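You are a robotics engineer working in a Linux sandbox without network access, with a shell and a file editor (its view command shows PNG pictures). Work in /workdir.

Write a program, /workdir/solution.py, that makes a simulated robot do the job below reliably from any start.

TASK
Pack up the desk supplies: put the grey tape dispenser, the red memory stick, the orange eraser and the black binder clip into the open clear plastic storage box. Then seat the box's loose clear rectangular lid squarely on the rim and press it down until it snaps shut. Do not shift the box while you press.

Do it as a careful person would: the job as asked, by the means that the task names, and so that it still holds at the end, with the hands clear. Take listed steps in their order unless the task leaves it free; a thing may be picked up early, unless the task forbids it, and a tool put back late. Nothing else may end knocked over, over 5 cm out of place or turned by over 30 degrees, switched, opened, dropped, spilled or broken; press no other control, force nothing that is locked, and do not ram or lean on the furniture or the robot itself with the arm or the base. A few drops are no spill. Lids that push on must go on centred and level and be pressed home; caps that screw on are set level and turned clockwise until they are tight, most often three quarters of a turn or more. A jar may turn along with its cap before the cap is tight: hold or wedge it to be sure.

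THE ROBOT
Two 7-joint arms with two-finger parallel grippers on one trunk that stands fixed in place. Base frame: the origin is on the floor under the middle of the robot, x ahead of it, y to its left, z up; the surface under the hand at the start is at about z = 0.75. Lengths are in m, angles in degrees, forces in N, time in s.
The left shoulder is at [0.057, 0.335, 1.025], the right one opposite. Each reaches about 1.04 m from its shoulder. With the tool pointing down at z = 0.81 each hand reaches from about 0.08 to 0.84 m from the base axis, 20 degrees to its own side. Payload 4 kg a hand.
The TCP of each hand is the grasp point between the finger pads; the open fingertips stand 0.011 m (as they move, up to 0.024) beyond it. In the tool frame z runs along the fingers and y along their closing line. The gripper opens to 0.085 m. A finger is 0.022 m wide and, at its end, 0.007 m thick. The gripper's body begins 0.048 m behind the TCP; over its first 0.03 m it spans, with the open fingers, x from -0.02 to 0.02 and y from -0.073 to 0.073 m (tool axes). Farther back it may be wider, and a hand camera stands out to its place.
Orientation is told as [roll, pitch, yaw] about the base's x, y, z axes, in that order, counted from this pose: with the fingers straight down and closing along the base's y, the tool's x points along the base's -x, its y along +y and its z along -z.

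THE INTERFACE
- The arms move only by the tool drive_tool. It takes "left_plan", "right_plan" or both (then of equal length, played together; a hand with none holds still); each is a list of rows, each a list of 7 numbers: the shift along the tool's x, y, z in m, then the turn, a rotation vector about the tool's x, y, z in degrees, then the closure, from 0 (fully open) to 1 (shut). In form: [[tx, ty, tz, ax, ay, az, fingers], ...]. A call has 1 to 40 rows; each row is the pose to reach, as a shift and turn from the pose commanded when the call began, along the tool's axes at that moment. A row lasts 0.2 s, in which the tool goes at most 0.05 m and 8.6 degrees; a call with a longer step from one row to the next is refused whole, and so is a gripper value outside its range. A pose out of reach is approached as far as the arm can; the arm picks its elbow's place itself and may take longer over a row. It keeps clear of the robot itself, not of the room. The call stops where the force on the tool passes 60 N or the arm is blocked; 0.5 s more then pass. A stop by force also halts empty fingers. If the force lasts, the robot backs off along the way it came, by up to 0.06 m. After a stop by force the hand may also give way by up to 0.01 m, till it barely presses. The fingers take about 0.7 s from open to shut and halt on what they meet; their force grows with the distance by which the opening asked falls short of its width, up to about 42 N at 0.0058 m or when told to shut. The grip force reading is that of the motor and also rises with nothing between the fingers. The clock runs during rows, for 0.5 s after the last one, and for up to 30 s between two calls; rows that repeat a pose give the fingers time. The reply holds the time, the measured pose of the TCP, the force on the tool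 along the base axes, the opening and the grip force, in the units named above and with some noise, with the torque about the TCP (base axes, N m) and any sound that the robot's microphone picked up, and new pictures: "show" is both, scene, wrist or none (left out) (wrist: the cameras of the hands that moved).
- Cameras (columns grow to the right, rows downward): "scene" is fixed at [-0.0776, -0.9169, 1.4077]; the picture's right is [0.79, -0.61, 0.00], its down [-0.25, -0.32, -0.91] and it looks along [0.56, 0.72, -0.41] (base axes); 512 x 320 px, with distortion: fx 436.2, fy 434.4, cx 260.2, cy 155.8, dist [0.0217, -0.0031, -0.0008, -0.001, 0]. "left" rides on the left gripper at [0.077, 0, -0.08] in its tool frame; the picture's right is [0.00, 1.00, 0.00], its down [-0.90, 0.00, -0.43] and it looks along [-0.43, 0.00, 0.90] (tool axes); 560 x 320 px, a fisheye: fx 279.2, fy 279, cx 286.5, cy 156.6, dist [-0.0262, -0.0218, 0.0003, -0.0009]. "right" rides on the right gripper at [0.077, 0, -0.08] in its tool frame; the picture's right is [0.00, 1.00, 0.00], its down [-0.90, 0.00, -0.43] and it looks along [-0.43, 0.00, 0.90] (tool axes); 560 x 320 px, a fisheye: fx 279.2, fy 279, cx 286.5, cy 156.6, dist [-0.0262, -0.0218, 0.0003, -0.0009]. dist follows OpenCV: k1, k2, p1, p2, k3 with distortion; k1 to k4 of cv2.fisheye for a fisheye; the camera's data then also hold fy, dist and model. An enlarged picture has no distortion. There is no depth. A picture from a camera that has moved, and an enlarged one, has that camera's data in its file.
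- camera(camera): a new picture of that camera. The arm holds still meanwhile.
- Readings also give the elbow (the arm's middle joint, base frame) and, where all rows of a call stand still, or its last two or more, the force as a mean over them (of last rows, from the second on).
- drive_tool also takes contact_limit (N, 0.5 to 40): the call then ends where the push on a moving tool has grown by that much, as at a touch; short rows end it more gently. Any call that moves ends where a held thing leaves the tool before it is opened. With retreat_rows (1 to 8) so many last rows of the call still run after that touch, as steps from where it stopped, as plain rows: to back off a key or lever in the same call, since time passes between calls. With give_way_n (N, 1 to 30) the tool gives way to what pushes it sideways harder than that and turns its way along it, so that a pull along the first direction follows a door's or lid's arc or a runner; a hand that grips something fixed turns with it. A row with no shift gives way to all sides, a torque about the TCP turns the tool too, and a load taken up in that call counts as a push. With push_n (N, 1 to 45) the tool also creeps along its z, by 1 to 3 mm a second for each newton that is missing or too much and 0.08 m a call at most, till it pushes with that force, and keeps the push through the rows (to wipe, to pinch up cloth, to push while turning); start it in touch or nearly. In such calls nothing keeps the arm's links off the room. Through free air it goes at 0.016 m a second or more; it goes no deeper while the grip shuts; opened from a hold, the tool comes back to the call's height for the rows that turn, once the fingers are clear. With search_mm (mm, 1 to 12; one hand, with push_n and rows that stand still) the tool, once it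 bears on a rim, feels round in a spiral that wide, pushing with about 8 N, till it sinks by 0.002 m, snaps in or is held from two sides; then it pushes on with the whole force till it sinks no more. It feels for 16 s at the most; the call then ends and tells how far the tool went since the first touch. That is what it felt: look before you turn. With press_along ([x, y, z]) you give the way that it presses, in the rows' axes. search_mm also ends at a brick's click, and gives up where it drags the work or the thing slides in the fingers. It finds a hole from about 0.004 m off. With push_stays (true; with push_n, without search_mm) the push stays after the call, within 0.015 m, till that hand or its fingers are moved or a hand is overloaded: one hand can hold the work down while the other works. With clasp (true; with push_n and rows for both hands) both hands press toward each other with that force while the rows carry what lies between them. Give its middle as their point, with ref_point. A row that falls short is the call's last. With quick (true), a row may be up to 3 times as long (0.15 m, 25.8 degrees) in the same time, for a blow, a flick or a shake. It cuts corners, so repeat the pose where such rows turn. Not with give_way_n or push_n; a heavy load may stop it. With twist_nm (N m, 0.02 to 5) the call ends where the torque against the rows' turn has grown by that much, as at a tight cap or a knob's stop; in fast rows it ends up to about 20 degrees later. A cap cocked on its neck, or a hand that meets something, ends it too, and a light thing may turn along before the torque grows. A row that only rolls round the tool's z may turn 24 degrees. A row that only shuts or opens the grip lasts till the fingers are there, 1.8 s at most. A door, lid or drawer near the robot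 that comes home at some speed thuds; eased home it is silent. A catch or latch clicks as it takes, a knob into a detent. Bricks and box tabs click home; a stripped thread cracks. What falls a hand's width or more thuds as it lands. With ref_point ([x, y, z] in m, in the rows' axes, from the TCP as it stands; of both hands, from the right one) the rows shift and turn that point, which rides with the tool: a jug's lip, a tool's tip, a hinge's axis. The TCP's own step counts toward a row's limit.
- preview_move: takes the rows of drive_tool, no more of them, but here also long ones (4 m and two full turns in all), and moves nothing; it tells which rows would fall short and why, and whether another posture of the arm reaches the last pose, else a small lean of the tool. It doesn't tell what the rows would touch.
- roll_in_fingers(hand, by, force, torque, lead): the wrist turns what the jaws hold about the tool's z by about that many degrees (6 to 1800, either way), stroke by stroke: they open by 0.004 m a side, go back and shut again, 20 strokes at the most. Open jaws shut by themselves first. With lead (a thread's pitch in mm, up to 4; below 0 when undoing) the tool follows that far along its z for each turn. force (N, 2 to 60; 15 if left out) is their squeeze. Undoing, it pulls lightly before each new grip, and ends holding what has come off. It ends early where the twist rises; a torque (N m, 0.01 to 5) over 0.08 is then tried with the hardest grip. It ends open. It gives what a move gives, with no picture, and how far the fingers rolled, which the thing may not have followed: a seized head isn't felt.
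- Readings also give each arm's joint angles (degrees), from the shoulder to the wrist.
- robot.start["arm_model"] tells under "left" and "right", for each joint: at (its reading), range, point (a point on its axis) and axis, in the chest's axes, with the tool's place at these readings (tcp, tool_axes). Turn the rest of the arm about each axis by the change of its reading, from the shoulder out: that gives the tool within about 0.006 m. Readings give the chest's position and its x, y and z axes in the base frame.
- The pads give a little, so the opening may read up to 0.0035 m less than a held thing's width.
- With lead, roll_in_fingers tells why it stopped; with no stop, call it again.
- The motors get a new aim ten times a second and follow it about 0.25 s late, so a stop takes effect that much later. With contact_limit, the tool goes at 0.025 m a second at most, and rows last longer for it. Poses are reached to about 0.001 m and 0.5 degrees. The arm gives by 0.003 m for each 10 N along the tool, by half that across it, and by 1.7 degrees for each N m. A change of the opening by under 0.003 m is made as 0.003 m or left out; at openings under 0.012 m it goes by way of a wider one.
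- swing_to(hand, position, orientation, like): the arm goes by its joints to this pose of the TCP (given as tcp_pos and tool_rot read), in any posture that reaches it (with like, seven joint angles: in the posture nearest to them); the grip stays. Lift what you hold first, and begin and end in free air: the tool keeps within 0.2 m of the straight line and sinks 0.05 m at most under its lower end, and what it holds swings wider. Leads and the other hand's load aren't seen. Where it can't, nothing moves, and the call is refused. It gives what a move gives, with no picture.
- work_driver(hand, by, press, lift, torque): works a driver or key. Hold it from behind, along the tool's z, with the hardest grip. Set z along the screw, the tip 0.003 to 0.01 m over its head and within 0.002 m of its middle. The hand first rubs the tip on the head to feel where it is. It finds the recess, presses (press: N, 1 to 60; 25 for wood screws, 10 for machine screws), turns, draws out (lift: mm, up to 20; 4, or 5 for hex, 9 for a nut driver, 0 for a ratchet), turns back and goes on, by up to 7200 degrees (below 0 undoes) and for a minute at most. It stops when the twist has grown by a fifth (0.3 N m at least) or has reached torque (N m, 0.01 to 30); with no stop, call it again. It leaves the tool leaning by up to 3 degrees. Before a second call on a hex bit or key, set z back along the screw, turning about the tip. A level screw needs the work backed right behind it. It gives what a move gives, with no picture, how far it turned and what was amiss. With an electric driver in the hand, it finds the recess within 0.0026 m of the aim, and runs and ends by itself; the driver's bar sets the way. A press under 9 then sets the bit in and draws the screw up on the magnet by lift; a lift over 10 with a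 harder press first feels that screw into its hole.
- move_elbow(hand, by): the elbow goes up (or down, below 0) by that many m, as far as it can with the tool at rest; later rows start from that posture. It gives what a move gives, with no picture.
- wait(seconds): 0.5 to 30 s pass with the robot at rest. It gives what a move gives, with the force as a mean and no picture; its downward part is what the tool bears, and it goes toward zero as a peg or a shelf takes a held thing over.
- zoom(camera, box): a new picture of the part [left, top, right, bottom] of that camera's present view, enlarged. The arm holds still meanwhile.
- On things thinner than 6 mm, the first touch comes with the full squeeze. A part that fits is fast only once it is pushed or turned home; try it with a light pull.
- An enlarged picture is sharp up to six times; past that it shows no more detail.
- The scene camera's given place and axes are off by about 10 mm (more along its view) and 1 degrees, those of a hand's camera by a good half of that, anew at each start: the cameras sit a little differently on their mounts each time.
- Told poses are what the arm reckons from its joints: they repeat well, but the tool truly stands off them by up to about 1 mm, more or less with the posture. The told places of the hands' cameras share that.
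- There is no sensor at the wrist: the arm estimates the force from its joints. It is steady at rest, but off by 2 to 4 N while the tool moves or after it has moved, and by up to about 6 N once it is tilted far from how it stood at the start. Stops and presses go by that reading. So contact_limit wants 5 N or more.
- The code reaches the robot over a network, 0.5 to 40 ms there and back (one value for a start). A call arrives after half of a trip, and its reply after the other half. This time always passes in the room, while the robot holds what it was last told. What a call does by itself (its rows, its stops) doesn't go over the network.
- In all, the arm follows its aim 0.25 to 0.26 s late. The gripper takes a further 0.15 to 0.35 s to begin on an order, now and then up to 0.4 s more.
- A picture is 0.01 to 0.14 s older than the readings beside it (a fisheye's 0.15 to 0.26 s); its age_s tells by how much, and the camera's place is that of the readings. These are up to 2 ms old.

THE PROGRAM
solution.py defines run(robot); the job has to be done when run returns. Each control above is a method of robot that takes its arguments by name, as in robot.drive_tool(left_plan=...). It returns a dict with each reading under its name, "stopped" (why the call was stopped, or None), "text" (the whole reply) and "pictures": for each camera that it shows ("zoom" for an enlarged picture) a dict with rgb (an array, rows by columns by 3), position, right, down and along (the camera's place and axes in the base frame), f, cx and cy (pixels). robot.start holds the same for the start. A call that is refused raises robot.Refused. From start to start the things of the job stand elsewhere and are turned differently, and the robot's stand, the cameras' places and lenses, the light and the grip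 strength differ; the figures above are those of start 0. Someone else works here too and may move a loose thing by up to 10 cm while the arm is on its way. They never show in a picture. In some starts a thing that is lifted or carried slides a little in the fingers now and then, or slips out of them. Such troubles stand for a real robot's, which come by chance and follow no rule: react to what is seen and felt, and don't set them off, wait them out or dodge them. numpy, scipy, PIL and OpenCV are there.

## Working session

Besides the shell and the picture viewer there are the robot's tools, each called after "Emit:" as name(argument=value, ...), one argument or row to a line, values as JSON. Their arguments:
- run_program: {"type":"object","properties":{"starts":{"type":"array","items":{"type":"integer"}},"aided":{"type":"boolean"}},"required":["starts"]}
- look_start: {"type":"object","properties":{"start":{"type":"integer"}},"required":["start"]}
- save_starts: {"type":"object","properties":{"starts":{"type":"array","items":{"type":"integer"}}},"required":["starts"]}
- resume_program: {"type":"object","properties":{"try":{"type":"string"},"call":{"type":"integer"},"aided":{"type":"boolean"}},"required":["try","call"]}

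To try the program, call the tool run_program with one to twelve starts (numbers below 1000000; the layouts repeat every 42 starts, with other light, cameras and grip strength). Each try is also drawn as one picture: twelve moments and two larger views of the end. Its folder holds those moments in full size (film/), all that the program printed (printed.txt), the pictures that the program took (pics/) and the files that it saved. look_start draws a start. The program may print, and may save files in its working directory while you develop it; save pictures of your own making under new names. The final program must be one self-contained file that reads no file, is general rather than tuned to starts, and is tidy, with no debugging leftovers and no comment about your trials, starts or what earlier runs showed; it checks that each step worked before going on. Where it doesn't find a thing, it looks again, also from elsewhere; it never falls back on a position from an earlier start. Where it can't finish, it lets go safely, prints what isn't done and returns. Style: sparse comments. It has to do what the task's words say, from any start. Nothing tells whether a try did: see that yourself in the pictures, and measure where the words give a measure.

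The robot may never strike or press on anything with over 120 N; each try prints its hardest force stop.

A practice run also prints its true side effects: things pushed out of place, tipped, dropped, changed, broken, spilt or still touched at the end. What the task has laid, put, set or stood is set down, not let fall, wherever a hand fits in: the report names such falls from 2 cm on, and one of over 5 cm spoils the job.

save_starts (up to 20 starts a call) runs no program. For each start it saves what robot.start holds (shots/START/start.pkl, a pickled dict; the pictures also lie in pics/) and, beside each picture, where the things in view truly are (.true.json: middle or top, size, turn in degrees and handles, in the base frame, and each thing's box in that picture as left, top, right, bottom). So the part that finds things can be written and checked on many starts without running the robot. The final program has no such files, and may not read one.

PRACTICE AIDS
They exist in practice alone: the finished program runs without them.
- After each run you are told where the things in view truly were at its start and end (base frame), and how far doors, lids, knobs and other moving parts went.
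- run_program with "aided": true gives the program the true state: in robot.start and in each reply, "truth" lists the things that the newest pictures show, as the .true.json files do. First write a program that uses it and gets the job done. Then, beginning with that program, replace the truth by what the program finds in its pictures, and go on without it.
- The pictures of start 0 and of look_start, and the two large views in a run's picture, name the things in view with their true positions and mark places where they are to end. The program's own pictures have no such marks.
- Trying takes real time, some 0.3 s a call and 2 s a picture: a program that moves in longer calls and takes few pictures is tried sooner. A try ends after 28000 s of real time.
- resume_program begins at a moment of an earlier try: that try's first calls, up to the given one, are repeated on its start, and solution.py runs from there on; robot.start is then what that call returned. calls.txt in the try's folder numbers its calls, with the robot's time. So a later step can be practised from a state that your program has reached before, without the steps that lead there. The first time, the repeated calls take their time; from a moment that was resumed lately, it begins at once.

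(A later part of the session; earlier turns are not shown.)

View /workdir/viz/ends.png

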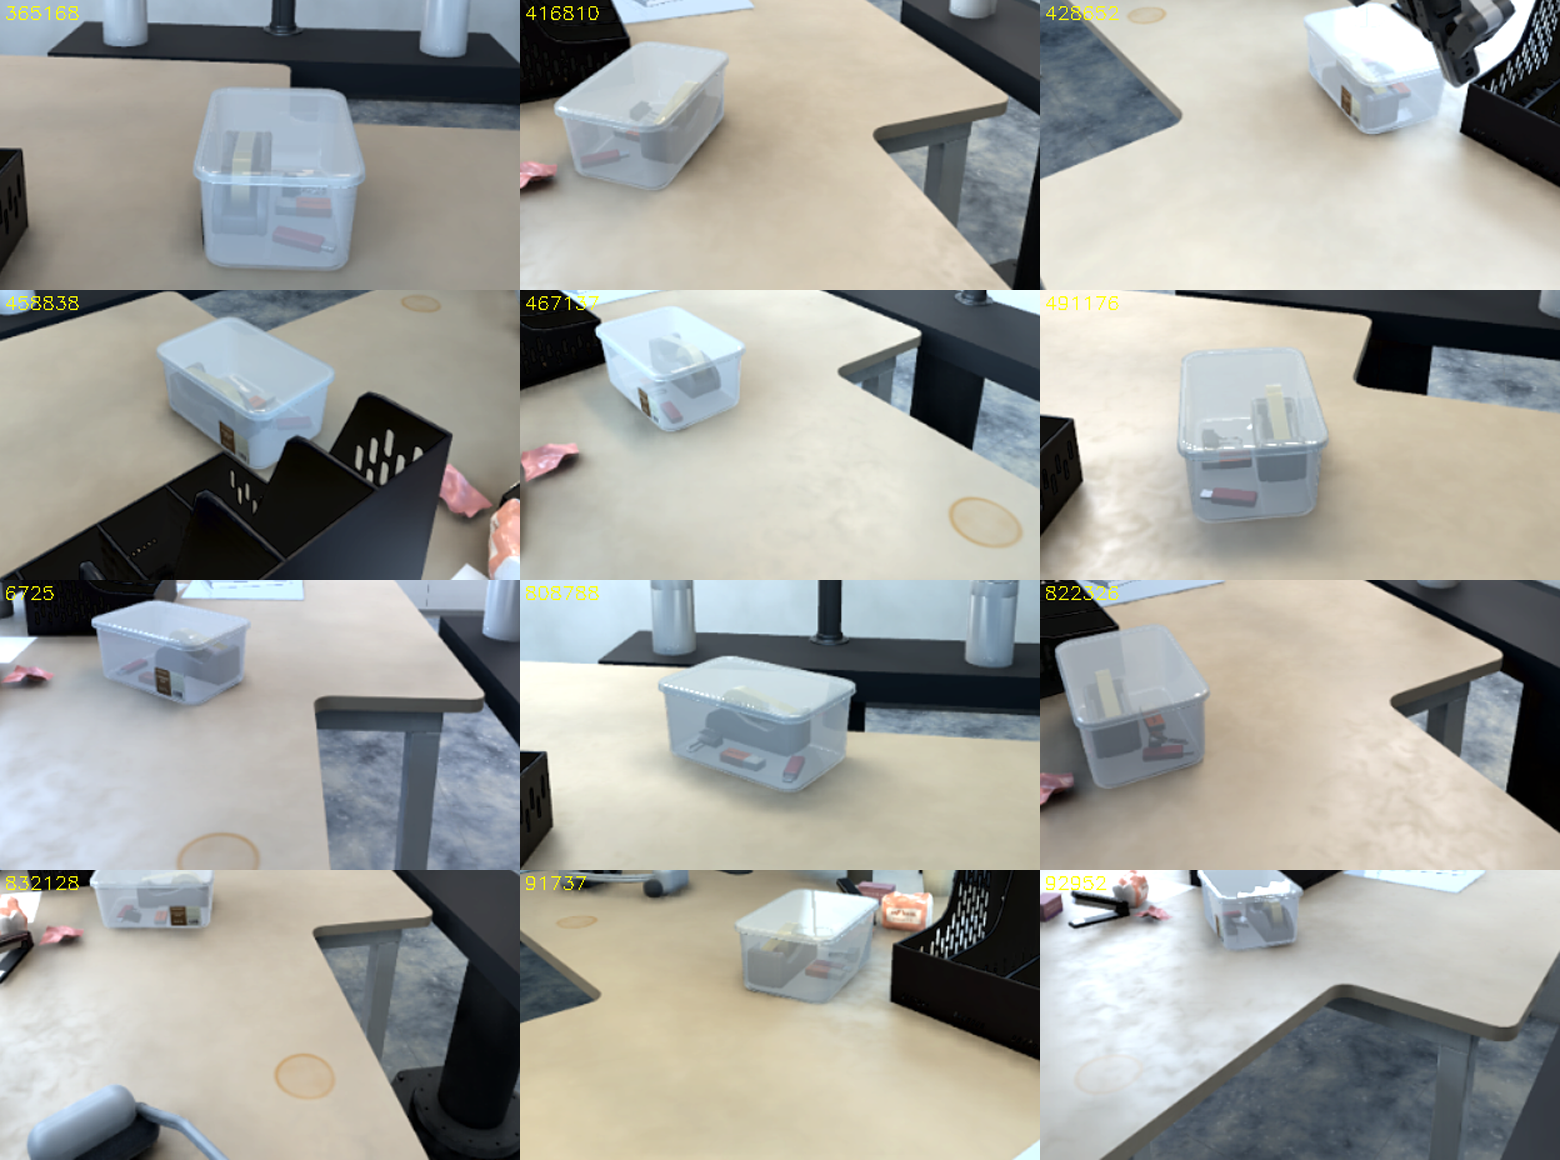

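Emit:
run_program(
  starts=[423336,663760,436691,256380,664388,652455,244517,80537,354655],
)

```text
start 423336: the program ran to its end; ended at 490 s after 208 calls; force stops 0; side effects: none; picture: runs/056_start423336/film.png
truly, at the start (base frame, m): tape dispenser middle [0.517, -0.436, 0.786], turned 131.0 degrees; storage box middle [0.738, -0.055, 0.801], turned 155.0 degrees; memory stick middle [0.557, 0.28, 0.755], turned 127.0 degrees; eraser middle [0.514, -0.119, 0.756], turned -62.0 degrees; binder clip middle [0.532, 0.165, 0.758], turned 6.0 degrees
truly, at the end (base frame, m): tape dispenser middle [0.699, -0.077, 0.79], turned 154.0 degrees; storage box middle [0.738, -0.056, 0.801], turned 155.0 degrees; memory stick middle [0.822, -0.063, 0.759], turned -112.0 degrees; eraser middle [0.746, -0.026, 0.76], turned 65.0 degrees; binder clip middle [0.792, -0.043, 0.762], turned 148.0 degrees
truly, parts that move: stapler arm turns from -22 (shut) to 0 (open) degrees: -22 at the start, -22 to -22 on the way, -22 at the end; clip box lid turns from 0 (shut) to 150 (open) degrees: -0 at the start, -0 to -0 on the way, -0 at the end; clear report folder cover flap turns from 0 (shut) to 180 (open) degrees: -0 at the start, -0 to -0 on the way, -0 at the end; display book cover flap turns from 0 (shut) to 180 (open) degrees: -0 at the start, -0 to -0 on the way, -0 at the end; left cable flap turns from 0 (shut) to 100 (open) degrees: -0 at the start, -0 to -0 on the way, -0 at the end
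The box is packed and shut.

start 663760: the program ran to its end; ended at 477 s after 200 calls; force stops 0; side effects: none; picture: runs/056_start663760/film.png
truly, at the start (base frame, m): tape dispenser middle [0.64, -0.367, 0.786], turned 150.0 degrees; storage box middle [0.809, -0.074, 0.801], turned -4.0 degrees; memory stick middle [0.678, 0.145, 0.755], turned 117.0 degrees; eraser middle [0.559, -0.096, 0.756], turned 29.0 degrees; binder clip middle [0.573, 0.389, 0.758], turned 7.0 degrees
truly, at the end (base frame, m): tape dispenser middle [0.786, -0.108, 0.79], turned 177.0 degrees; storage box middle [0.813, -0.074, 0.801], turned -4.0 degrees; memory stick middle [0.817, -0.04, 0.759], turned -93.0 degrees; eraser middle [0.892, -0.054, 0.76], turned 96.0 degrees; binder clip middle [0.863, -0.044, 0.762], turned -13.0 degrees
truly, parts that move: stapler arm turns from -22 (shut) to 0 (open) degrees: -22 at the start, -22 to -22 on the way, -22 at the end; clip box lid turns from 0 (shut) to 150 (open) degrees: -0 at the start, -0 to -0 on the way, -0 at the end; clear report folder cover flap turns from 0 (shut) to 180 (open) degrees: -0 at the start, -0 to -0 on the way, -0 at the end; left cable flap turns from 0 (shut) to 100 (open) degrees: -0 at the start, -0 to -0 on the way, -0 at the end
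The box is packed and shut.

start 436691: the program ran to its end; ended at 545 s after 229 calls; force stops 0; side effects: none; picture: runs/056_start436691/film.png
truly, at the start (base frame, m): tape dispenser middle [0.498, -0.324, 0.786], turned -38.0 degrees; storage box middle [0.573, 0.017, 0.801], turned -9.0 degrees; memory stick middle [0.607, 0.205, 0.755], turned 14.0 degrees; eraser middle [0.571, -0.185, 0.756], turned -148.0 degrees; binder clip middle [0.634, 0.378, 0.758], turned 15.0 degrees
truly, at the end (base frame, m): tape dispenser middle [0.546, -0.016, 0.79], turned -9.0 degrees; storage box middle [0.573, 0.016, 0.801], turned -9.0 degrees; memory stick middle [0.656, 0.03, 0.759], turned -99.0 degrees; eraser middle [0.577, 0.046, 0.76], turned -98.0 degrees; binder clip middle [0.616, 0.039, 0.762], turned -8.0 degrees; clear report folder cover flap middle [0.643, -0.626, 0.754], turned to -0.0 degrees (shut 0.0, open 180.0); report folder middle [0.643, -0.627, 0.753], turned 90.0 degrees
truly, parts that move: clear report folder cover flap turns from 0 (shut) to 180 (open) degrees: -0 at the start, -0 to -0 on the way, -0 at the end; stapler arm turns from -22 (shut) to 0 (open) degrees: -22 at the start, -22 to -22 on the way, -22 at the end; clip box lid turns from 0 (shut) to 150 (open) degrees: -0 at the start, -0 to -0 on the way, -0 at the end
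The box is packed and shut.

start 256380: the program ran to its end; ended at 464 s after 198 calls; force stops 0; side effects: none; picture: runs/056_start256380/film.png
truly, at the start (base frame, m): tape dispenser middle [0.492, -0.242, 0.786], turned 48.0 degrees; storage box middle [0.761, -0.063, 0.801], turned 27.0 degrees; memory stick middle [0.548, 0.213, 0.755], turned -144.0 degrees; eraser middle [0.643, -0.227, 0.756], turned -172.0 degrees; binder clip middle [0.678, 0.326, 0.758], turned 48.0 degrees
truly, at the end (base frame, m): tape dispenser middle [0.728, -0.039, 0.79], turned 29.0 degrees; storage box middle [0.762, -0.063, 0.801], turned 28.0 degrees; memory stick middle [0.812, -0.071, 0.759], turned 155.0 degrees; eraser middle [0.761, -0.096, 0.76], turned -61.0 degrees; binder clip middle [0.731, -0.117, 0.762], turned 30.0 degrees
truly, parts that move: stapler arm turns from -22 (shut) to 0 (open) degrees: -22 at the start, -22 to -22 on the way, -22 at the end; clip box lid turns from 0 (shut) to 150 (open) degrees: -0 at the start, -0 to -0 on the way, -0 at the end; left cable flap turns from 0 (shut) to 100 (open) degrees: -0 at the start, -0 to -0 on the way, -0 at the end
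The box is packed and shut.

start 664388: the program ran to its end; ended at 401 s after 185 calls; force stops 0; side effects: none; picture: runs/056_start664388/film.png
truly, at the start (base frame, m): tape dispenser middle [0.729, -0.435, 0.786], turned 35.0 degrees; storage box middle [0.676, -0.025, 0.801], turned 81.0 degrees; memory stick middle [0.579, 0.19, 0.755], turned -171.0 degrees; eraser middle [0.591, -0.219, 0.756], turned -27.0 degrees; binder clip middle [0.584, 0.27, 0.758], turned 114.0 degrees
truly, at the end (base frame, m): tape dispenser middle [0.635, -0.044, 0.79], turned -99.0 degrees; storage box middle [0.675, -0.022, 0.801], turned 81.0 degrees; memory stick middle [0.697, 0.039, 0.759], turned -99.0 degrees; eraser middle [0.705, -0.056, 0.76], turned 81.0 degrees; binder clip middle [0.699, -0.023, 0.771], turned 73.0 degrees
truly, parts that move: stapler arm turns from -22 (shut) to 0 (open) degrees: -22 at the start, -22 to -22 on the way, -22 at the end; clip box lid turns from 0 (shut) to 150 (open) degrees: -0 at the start, -0 to -0 on the way, -0 at the end; clear report folder cover flap turns from 0 (shut) to 180 (open) degrees: -0 at the start, -0 to -0 on the way, -0 at the end; display book cover flap turns from 0 (shut) to 180 (open) degrees: -0 at the start, -0 to -0 on the way, -0 at the end
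The box is packed and shut.

start 652455: the program ran to its end; ended at 353 s after 153 calls; force stops 0; side effects: none; picture: runs/056_start652455/film.png
truly, at the start (base frame, m): tape dispenser middle [0.692, -0.273, 0.786], turned 124.0 degrees; storage box middle [0.807, -0.024, 0.801], turned 102.0 degrees; memory stick middle [0.511, 0.202, 0.755], turned 144.0 degrees; eraser middle [0.525, -0.245, 0.756], turned 88.0 degrees; binder clip middle [0.57, 0.407, 0.758], turned -79.0 degrees
truly, at the end (base frame, m): tape dispenser middle [0.843, -0.042, 0.79], turned 105.0 degrees; storage box middle [0.809, -0.024, 0.801], turned 102.0 degrees; memory stick middle [0.783, 0.055, 0.759], turned 176.0 degrees; eraser middle [0.775, 0.029, 0.767], turned -143.0 degrees; binder clip middle [0.79, -0.073, 0.762], turned 115.0 degrees; clear report folder cover flap middle [0.643, -0.626, 0.754], turned to -0.0 degrees (shut 0.0, open 180.0); report folder middle [0.643, -0.627, 0.753], turned 90.0 degrees
truly, parts that move: clear report folder cover flap turns from 0 (shut) to 180 (open) degrees: -0 at the start, -0 to -0 on the way, -0 at the end; stapler arm turns from -22 (shut) to 0 (open) degrees: -22 at the start, -22 to -22 on the way, -22 at the end; clip box lid turns from 0 (shut) to 150 (open) degrees: -0 at the start, -0 to -0 on the way, -0 at the end
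The box is packed and shut.

start 244517: the program ran to its end; ended at 465 s after 200 calls; force stops 0; side effects: none; picture: runs/056_start244517/film.png
truly, at the start (base frame, m): tape dispenser middle [0.716, -0.213, 0.786], turned -111.0 degrees; storage box middle [0.776, 0.007, 0.801], turned -172.0 degrees; memory stick middle [0.739, 0.211, 0.755], turned -102.0 degrees; eraser middle [0.621, 0.02, 0.756], turned 84.0 degrees; binder clip middle [0.581, 0.301, 0.758], turned -92.0 degrees; clear report folder cover flap middle [0.693, -0.626, 0.754], turned to -0.0 degrees (shut 0.0, open 180.0); report folder middle [0.693, -0.627, 0.753], turned 90.0 degrees; display book cover flap middle [0.716, -0.763, 0.768], turned to -0.0 degrees (shut 0.0, open 180.0); display book middle [0.718, -0.762, 0.764], turned -162.0 degrees
truly, at the end (base frame, m): tape dispenser middle [0.758, -0.033, 0.79], turned -171.0 degrees; storage box middle [0.777, 0.005, 0.801], turned -172.0 degrees; memory stick middle [0.84, 0.044, 0.759], turned -79.0 degrees; eraser middle [0.772, 0.05, 0.76], turned 1.0 degrees; binder clip middle [0.818, 0.036, 0.769], turned -2.0 degrees
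truly, parts that move: clear report folder cover flap turns from 0 (shut) to 180 (open) degrees: -0 at the start, -0 to -0 on the way, -0 at the end; display book cover flap turns from 0 (shut) to 180 (open) degrees: -0 at the start, -0 to -0 on the way, -0 at the end; stapler arm turns from -22 (shut) to 0 (open) degrees: -22 at the start, -22 to -22 on the way, -22 at the end; clip box lid turns from 0 (shut) to 150 (open) degrees: -0 at the start, -0 to -0 on the way, -0 at the end
The box is packed and shut.

start 80537: the program ran to its end; ended at 367 s after 153 calls; force stops 0; side effects: none; picture: runs/056_start80537/film.png
truly, at the start (base frame, m): tape dispenser middle [0.664, -0.442, 0.786], turned -179.0 degrees; storage box middle [0.671, -0.053, 0.801], turned 69.0 degrees; memory stick middle [0.554, 0.32, 0.755], turned 102.0 degrees; eraser middle [0.525, -0.244, 0.756], turned -64.0 degrees; binder clip middle [0.618, 0.177, 0.758], turned 125.0 degrees
truly, at the end (base frame, m): tape dispenser middle [0.628, -0.065, 0.79], turned -111.0 degrees; storage box middle [0.67, -0.053, 0.801], turned 69.0 degrees; memory stick middle [0.723, 0.005, 0.759], turned -169.0 degrees; eraser middle [0.699, -0.064, 0.76], turned 160.0 degrees; binder clip middle [0.693, -0.101, 0.762], turned 71.0 degrees; clear report folder cover flap middle [0.643, -0.626, 0.754], turned to -0.0 degrees (shut 0.0, open 180.0); report folder middle [0.643, -0.627, 0.753], turned 90.0 degrees
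truly, parts that move: clear report folder cover flap turns from 0 (shut) to 180 (open) degrees: -0 at the start, -0 to -0 on the way, -0 at the end; stapler arm turns from -22 (shut) to 0 (open) degrees: -22 at the start, -22 to -22 on the way, -22 at the end; clip box lid turns from 0 (shut) to 150 (open) degrees: -0 at the start, -0 to -0 on the way, -0 at the end; display book cover flap turns from 0 (shut) to 180 (open) degrees: -0 at the start, -0 to -0 on the way, -0 at the end; left cable flap turns from 0 (shut) to 100 (open) degrees: -0 at the start, -0 to -0 on the way, -0 at the end
The box is packed and shut.

start 354655: the program ran to its end; ended at 449 s after 183 calls; force stops 0; side effects: none; picture: runs/056_start354655/film.png
truly, at the start (base frame, m): tape dispenser middle [0.569, -0.347, 0.786], turned 122.0 degrees; storage box middle [0.73, -0.109, 0.801], turned -23.0 degrees; memory stick middle [0.605, 0.283, 0.755], turned -27.0 degrees; eraser middle [0.7, -0.399, 0.756], turned -84.0 degrees; binder clip middle [0.712, 0.061, 0.758], turned 2.0 degrees
truly, at the end (base frame, m): tape dispenser middle [0.698, -0.137, 0.79], turned -24.0 degrees; storage box middle [0.731, -0.11, 0.801], turned -23.0 degrees; memory stick middle [0.736, -0.079, 0.759], turned 69.0 degrees; eraser middle [0.809, -0.116, 0.76], turned -98.0 degrees; binder clip middle [0.787, -0.097, 0.767], turned 159.0 degrees
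truly, parts that move: stapler arm turns from -22 (shut) to 0 (open) degrees: -22 at the start, -22 to -22 on the way, -22 at the end; clip box lid turns from 0 (shut) to 150 (open) degrees: -0 at the start, -0 to -0 on the way, -0 at the end; clear report folder cover flap turns from 0 (shut) to 180 (open) degrees: -0 at the start, -0 to -0 on the way, -0 at the end; left cable flap turns from 0 (shut) to 100 (open) degrees: -0 at the start, -0 to -0 on the way, -0 at the end
The box is packed and shut.
```

Emit:
run_program(
  starts=[33568,494301,558489,26993,757723,578541,506080,520060,798291],
)

```text
start 33568: the program ran to its end; ended at 493 s after 209 calls; force stops 0; side effects: none; picture: runs/057_start33568/film.png
truly, at the start (base frame, m): tape dispenser middle [0.601, -0.413, 0.786], turned -111.0 degrees; storage box middle [0.82, -0.133, 0.801], turned -2.0 degrees; memory stick middle [0.581, 0.094, 0.755], turned -101.0 degrees; eraser middle [0.798, -0.257, 0.756], turned 178.0 degrees; binder clip middle [0.661, 0.361, 0.758], turned 94.0 degrees
truly, at the end (base frame, m): tape dispenser middle [0.8, -0.165, 0.79], turned -4.0 degrees; storage box middle [0.821, -0.129, 0.801], turned -2.0 degrees; memory stick middle [0.811, -0.099, 0.759], turned 88.0 degrees; eraser middle [0.895, -0.104, 0.76], turned -116.0 degrees; binder clip middle [0.864, -0.097, 0.762], turned 160.0 degrees
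truly, parts that move: stapler arm turns from -22 (shut) to 0 (open) degrees: -22 at the start, -22 to -22 on the way, -22 at the end; clip box lid turns from 0 (shut) to 150 (open) degrees: -0 at the start, -0 to -0 on the way, -0 at the end; clear report folder cover flap turns from 0 (shut) to 180 (open) degrees: -0 at the start, -0 to -0 on the way, -0 at the end; display book cover flap turns from 0 (shut) to 180 (open) degrees: -0 at the start, -0 to -0 on the way, -0 at the end; left cable flap turns from 0 (shut) to 100 (open) degrees: -0 at the start, -0 to -0 on the way, -0 at the end
The box is packed and shut.

start 494301: the program ran to its end; ended at 400 s after 173 calls; force stops 0; side effects: none; picture: runs/057_start494301/film.png
truly, at the start (base frame, m): tape dispenser middle [0.573, -0.162, 0.786], turned 123.0 degrees; storage box middle [0.771, -0.091, 0.801], turned 103.0 degrees; memory stick middle [0.589, 0.339, 0.755], turned -53.0 degrees; eraser middle [0.72, -0.302, 0.756], turned 84.0 degrees; binder clip middle [0.516, 0.122, 0.758], turned -150.0 degrees
truly, at the end (base frame, m): tape dispenser middle [0.795, -0.116, 0.79], turned -77.0 degrees; storage box middle [0.771, -0.094, 0.801], turned 103.0 degrees; memory stick middle [0.722, -0.022, 0.759], turned -176.0 degrees; eraser middle [0.728, -0.106, 0.76], turned 104.0 degrees; binder clip middle [0.725, -0.04, 0.77], turned -60.0 degrees
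truly, parts that move: stapler arm turns from -22 (shut) to 0 (open) degrees: -22 at the start, -22 to -22 on the way, -22 at the end; clip box lid turns from 0 (shut) to 150 (open) degrees: -0 at the start, -0 to -0 on the way, -0 at the end; clear report folder cover flap turns from 0 (shut) to 180 (open) degrees: -0 at the start, -0 to -0 on the way, -0 at the end; left cable flap turns from 0 (shut) to 100 (open) degrees: -0 at the start, -0 to -0 on the way, -0 at the end
The box is packed and shut.

start 558489: the program ran to its end; ended at 469 s after 201 calls; force stops 0; side effects: none; picture: runs/057_start558489/film.png
truly, at the start (base frame, m): tape dispenser middle [0.602, -0.472, 0.786], turned 145.0 degrees; storage box middle [0.84, -0.139, 0.801], turned -112.0 degrees; memory stick middle [0.599, 0.226, 0.755], turned 178.0 degrees; eraser middle [0.61, -0.23, 0.756], turned -55.0 degrees; binder clip middle [0.648, 0.378, 0.758], turned 2.0 degrees
truly, at the end (base frame, m): tape dispenser middle [0.854, -0.174, 0.79], turned -114.0 degrees; storage box middle [0.839, -0.137, 0.801], turned -113.0 degrees; memory stick middle [0.843, -0.051, 0.759], turned -44.0 degrees; eraser middle [0.819, -0.098, 0.76], turned -23.0 degrees; binder clip middle [0.804, -0.133, 0.762], turned 62.0 degrees
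truly, parts that move: stapler arm turns from -22 (shut) to 0 (open) degrees: -22 at the start, -22 to -22 on the way, -22 at the end; clip box lid turns from 0 (shut) to 150 (open) degrees: -0 at the start, -0 to -0 on the way, -0 at the end; clear report folder cover flap turns from 0 (shut) to 180 (open) degrees: -0 at the start, -0 to -0 on the way, -0 at the end; display book cover flap turns from 0 (shut) to 180 (open) degrees: -0 at the start, -0 to -0 on the way, -0 at the end; left cable flap turns from 0 (shut) to 100 (open) degrees: -0 at the start, -0 to -0 on the way, -0 at the end
The box is packed and shut.

start 26993: the program ran to its end; ended at 460 s after 190 calls; force stops 0; side effects: none; picture: runs/057_start26993/film.png
truly, at the start (base frame, m): tape dispenser middle [0.652, -0.303, 0.786], turned 20.0 degrees; storage box middle [0.79, -0.07, 0.801], turned -175.0 degrees; memory stick middle [0.561, 0.136, 0.755], turned -70.0 degrees; eraser middle [0.631, -0.186, 0.756], turned 73.0 degrees; binder clip middle [0.557, 0.345, 0.758], turned -42.0 degrees
truly, at the end (base frame, m): tape dispenser middle [0.772, -0.109, 0.79], turned 5.0 degrees; storage box middle [0.79, -0.07, 0.801], turned -175.0 degrees; memory stick middle [0.864, -0.035, 0.759], turned -115.0 degrees; eraser middle [0.811, -0.039, 0.76], turned 51.0 degrees; binder clip middle [0.785, -0.041, 0.77], turned 21.0 degrees
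truly, parts that move: stapler arm turns from -22 (shut) to 0 (open) degrees: -22 at the start, -22 to -22 on the way, -22 at the end; clip box lid turns from 0 (shut) to 150 (open) degrees: -0 at the start, -0 to -0 on the way, -0 at the end; clear report folder cover flap turns from 0 (shut) to 180 (open) degrees: -0 at the start, -0 to -0 on the way, -0 at the end; left cable flap turns from 0 (shut) to 100 (open) degrees: -0 at the start, -0 to -0 on the way, -0 at the end
The box is packed and shut.

start 757723: the program ran to its end; ended at 378 s after 173 calls; force stops 0; side effects: none; picture: runs/057_start757723/film.png
truly, at the start (base frame, m): tape dispenser middle [0.558, -0.388, 0.786], turned -157.0 degrees; storage box middle [0.756, -0.127, 0.801], turned 5.0 degrees; memory stick middle [0.698, 0.229, 0.755], turned -164.0 degrees; eraser middle [0.727, -0.288, 0.756], turned 173.0 degrees; binder clip middle [0.732, 0.126, 0.758], turned 146.0 degrees
truly, at the end (base frame, m): tape dispenser middle [0.737, -0.167, 0.79], turned -174.0 degrees; storage box middle [0.757, -0.129, 0.801], turned 5.0 degrees; memory stick middle [0.762, -0.095, 0.759], turned -87.0 degrees; eraser middle [0.832, -0.094, 0.76], turned -105.0 degrees; binder clip middle [0.714, -0.096, 0.762], turned -175.0 degrees
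truly, parts that move: stapler arm turns from -22 (shut) to 0 (open) degrees: -22 at the start, -22 to -22 on the way, -22 at the end; clip box lid turns from 0 (shut) to 150 (open) degrees: -0 at the start, -0 to -0 on the way, -0 at the end; clear report folder cover flap turns from 0 (shut) to 180 (open) degrees: -0 at the start, -0 to -0 on the way, -0 at the end; left cable flap turns from 0 (shut) to 100 (open) degrees: -0 at the start, -0 to -0 on the way, -0 at the end
The box is packed and shut.

start 578541: the program ran to its end; ended at 520 s after 219 calls; force stops 0; side effects: none; picture: runs/057_start578541/film.png
truly, at the start (base frame, m): tape dispenser middle [0.561, -0.374, 0.786], turned -32.0 degrees; storage box middle [0.695, -0.033, 0.801], turned -2.0 degrees; memory stick middle [0.616, 0.201, 0.755], turned -87.0 degrees; eraser middle [0.68, -0.162, 0.756], turned 66.0 degrees; binder clip middle [0.627, 0.348, 0.758], turned -111.0 degrees
truly, at the end (base frame, m): tape dispenser middle [0.674, -0.069, 0.79], turned -3.0 degrees; storage box middle [0.696, -0.033, 0.801], turned -2.0 degrees; memory stick middle [0.77, -0.011, 0.759], turned -91.0 degrees; eraser middle [0.688, 0.001, 0.76], turned -94.0 degrees; clear report folder cover flap middle [0.643, -0.626, 0.754], turned to -0.0 degrees (shut 0.0, open 180.0); report folder middle [0.643, -0.627, 0.753], turned 90.0 degrees
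truly, parts that move: clear report folder cover flap turns from 0 (shut) to 180 (open) degrees: -0 at the start, -0 to -0 on the way, -0 at the end; stapler arm turns from -22 (shut) to 0 (open) degrees: -22 at the start, -22 to -22 on the way, -22 at the end; clip box lid turns from 0 (shut) to 150 (open) degrees: -0 at the start, -0 to -0 on the way, -0 at the end; display book cover flap turns from 0 (shut) to 180 (open) degrees: -0 at the start, -0 to -0 on the way, -0 at the end; left cable flap turns from 0 (shut) to 100 (open) degrees: -0 at the start, -0 to -0 on the way, -0 at the end
The box is packed and shut.

start 506080: the program ran to its end; ended at 393 s after 171 calls; force stops 0; side effects: none; picture: runs/057_start506080/film.png
truly, at the start (base frame, m): tape dispenser middle [0.515, -0.36, 0.786], turned 70.0 degrees; storage box middle [0.785, -0.089, 0.801], turned -174.0 degrees; memory stick middle [0.549, 0.062, 0.755], turned 32.0 degrees; eraser middle [0.758, -0.228, 0.756], turned -150.0 degrees; binder clip middle [0.672, 0.202, 0.758], turned -102.0 degrees
truly, at the end (base frame, m): tape dispenser middle [0.766, -0.128, 0.79], turned -174.0 degrees; storage box middle [0.786, -0.089, 0.801], turned -174.0 degrees; memory stick middle [0.777, -0.058, 0.759], turned 64.0 degrees; eraser middle [0.858, -0.053, 0.76], turned -102.0 degrees; binder clip middle [0.827, -0.059, 0.762], turned -7.0 degrees
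truly, parts that move: stapler arm turns from -22 (shut) to 0 (open) degrees: -22 at the start, -22 to -22 on the way, -22 at the end; clip box lid turns from 0 (shut) to 150 (open) degrees: -0 at the start, -0 to -0 on the way, -0 at the end; clear report folder cover flap turns from 0 (shut) to 180 (open) degrees: -0 at the start, -0 to -0 on the way, -0 at the end; left cable flap turns from 0 (shut) to 100 (open) degrees: -0 at the start, -0 to -0 on the way, -0 at the end
The box is packed and shut.

start 520060: the program ran to its end; ended at 427 s after 190 calls; force stops 0; side effects: none; picture: runs/057_start520060/film.png
truly, at the start (base frame, m): tape dispenser middle [0.688, -0.396, 0.786], turned 109.0 degrees; storage box middle [0.653, -0.137, 0.801], turned 87.0 degrees; memory stick middle [0.676, 0.222, 0.755], turned 164.0 degrees; eraser middle [0.518, -0.226, 0.756], turned -102.0 degrees; binder clip middle [0.594, 0.033, 0.758], turned 153.0 degrees
truly, at the end (base frame, m): tape dispenser middle [0.616, -0.16, 0.79], turned -94.0 degrees; storage box middle [0.653, -0.137, 0.801], turned 86.0 degrees; memory stick middle [0.687, -0.109, 0.759], turned 142.0 degrees; eraser middle [0.686, -0.153, 0.76], turned -5.0 degrees; binder clip middle [0.685, -0.21, 0.762], turned 86.0 degrees
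truly, parts that move: stapler arm turns from -22 (shut) to 0 (open) degrees: -22 at the start, -22 to -22 on the way, -22 at the end; clip box lid turns from 0 (shut) to 150 (open) degrees: -0 at the start, -0 to -0 on the way, -0 at the end; clear report folder cover flap turns from 0 (shut) to 180 (open) degrees: -0 at the start, -0 to -0 on the way, -0 at the end; left cable flap turns from 0 (shut) to 100 (open) degrees: -0 at the start, -0 to -0 on the way, -0 at the end
The box is packed and shut.

start 798291: the program ran to its end; ended at 1805 s after 1121 calls; force stops 0; side effects: none; picture: runs/057_start798291/film.png
truly, at the start (base frame, m): tape dispenser middle [0.556, -0.242, 0.786], turned 118.0 degrees; storage box middle [0.758, -0.05, 0.801], turned 113.0 degrees; memory stick middle [0.694, 0.293, 0.755], turned 83.0 degrees; eraser middle [0.501, -0.092, 0.756], turned 48.0 degrees; binder clip middle [0.526, 0.261, 0.758], turned 82.0 degrees
truly, at the end (base frame, m): tape dispenser middle [0.715, -0.053, 0.79], turned -72.0 degrees; storage box middle [0.755, -0.056, 0.801], turned 109.0 degrees; memory stick middle [0.787, -0.046, 0.759], turned 20.0 degrees; eraser middle [0.77, 0.001, 0.76], turned 18.0 degrees; binder clip middle [0.809, -0.098, 0.762], turned 117.0 degrees
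truly, parts that move: stapler arm turns from -22 (shut) to 0 (open) degrees: -22 at the start, -22 to -22 on the way, -22 at the end; clip box lid turns from 0 (shut) to 150 (open) degrees: -0 at the start, -0 to -0 on the way, -0 at the end; clear report folder cover flap turns from 0 (shut) to 180 (open) degrees: -0 at the start, -0 to -0 on the way, -0 at the end; left cable flap turns from 0 (shut) to 100 (open) degrees: -0 at the start, -0 to -0 on the way, -0 at the end
Stopped: the lid did not snap shut
Not done: close the box
```

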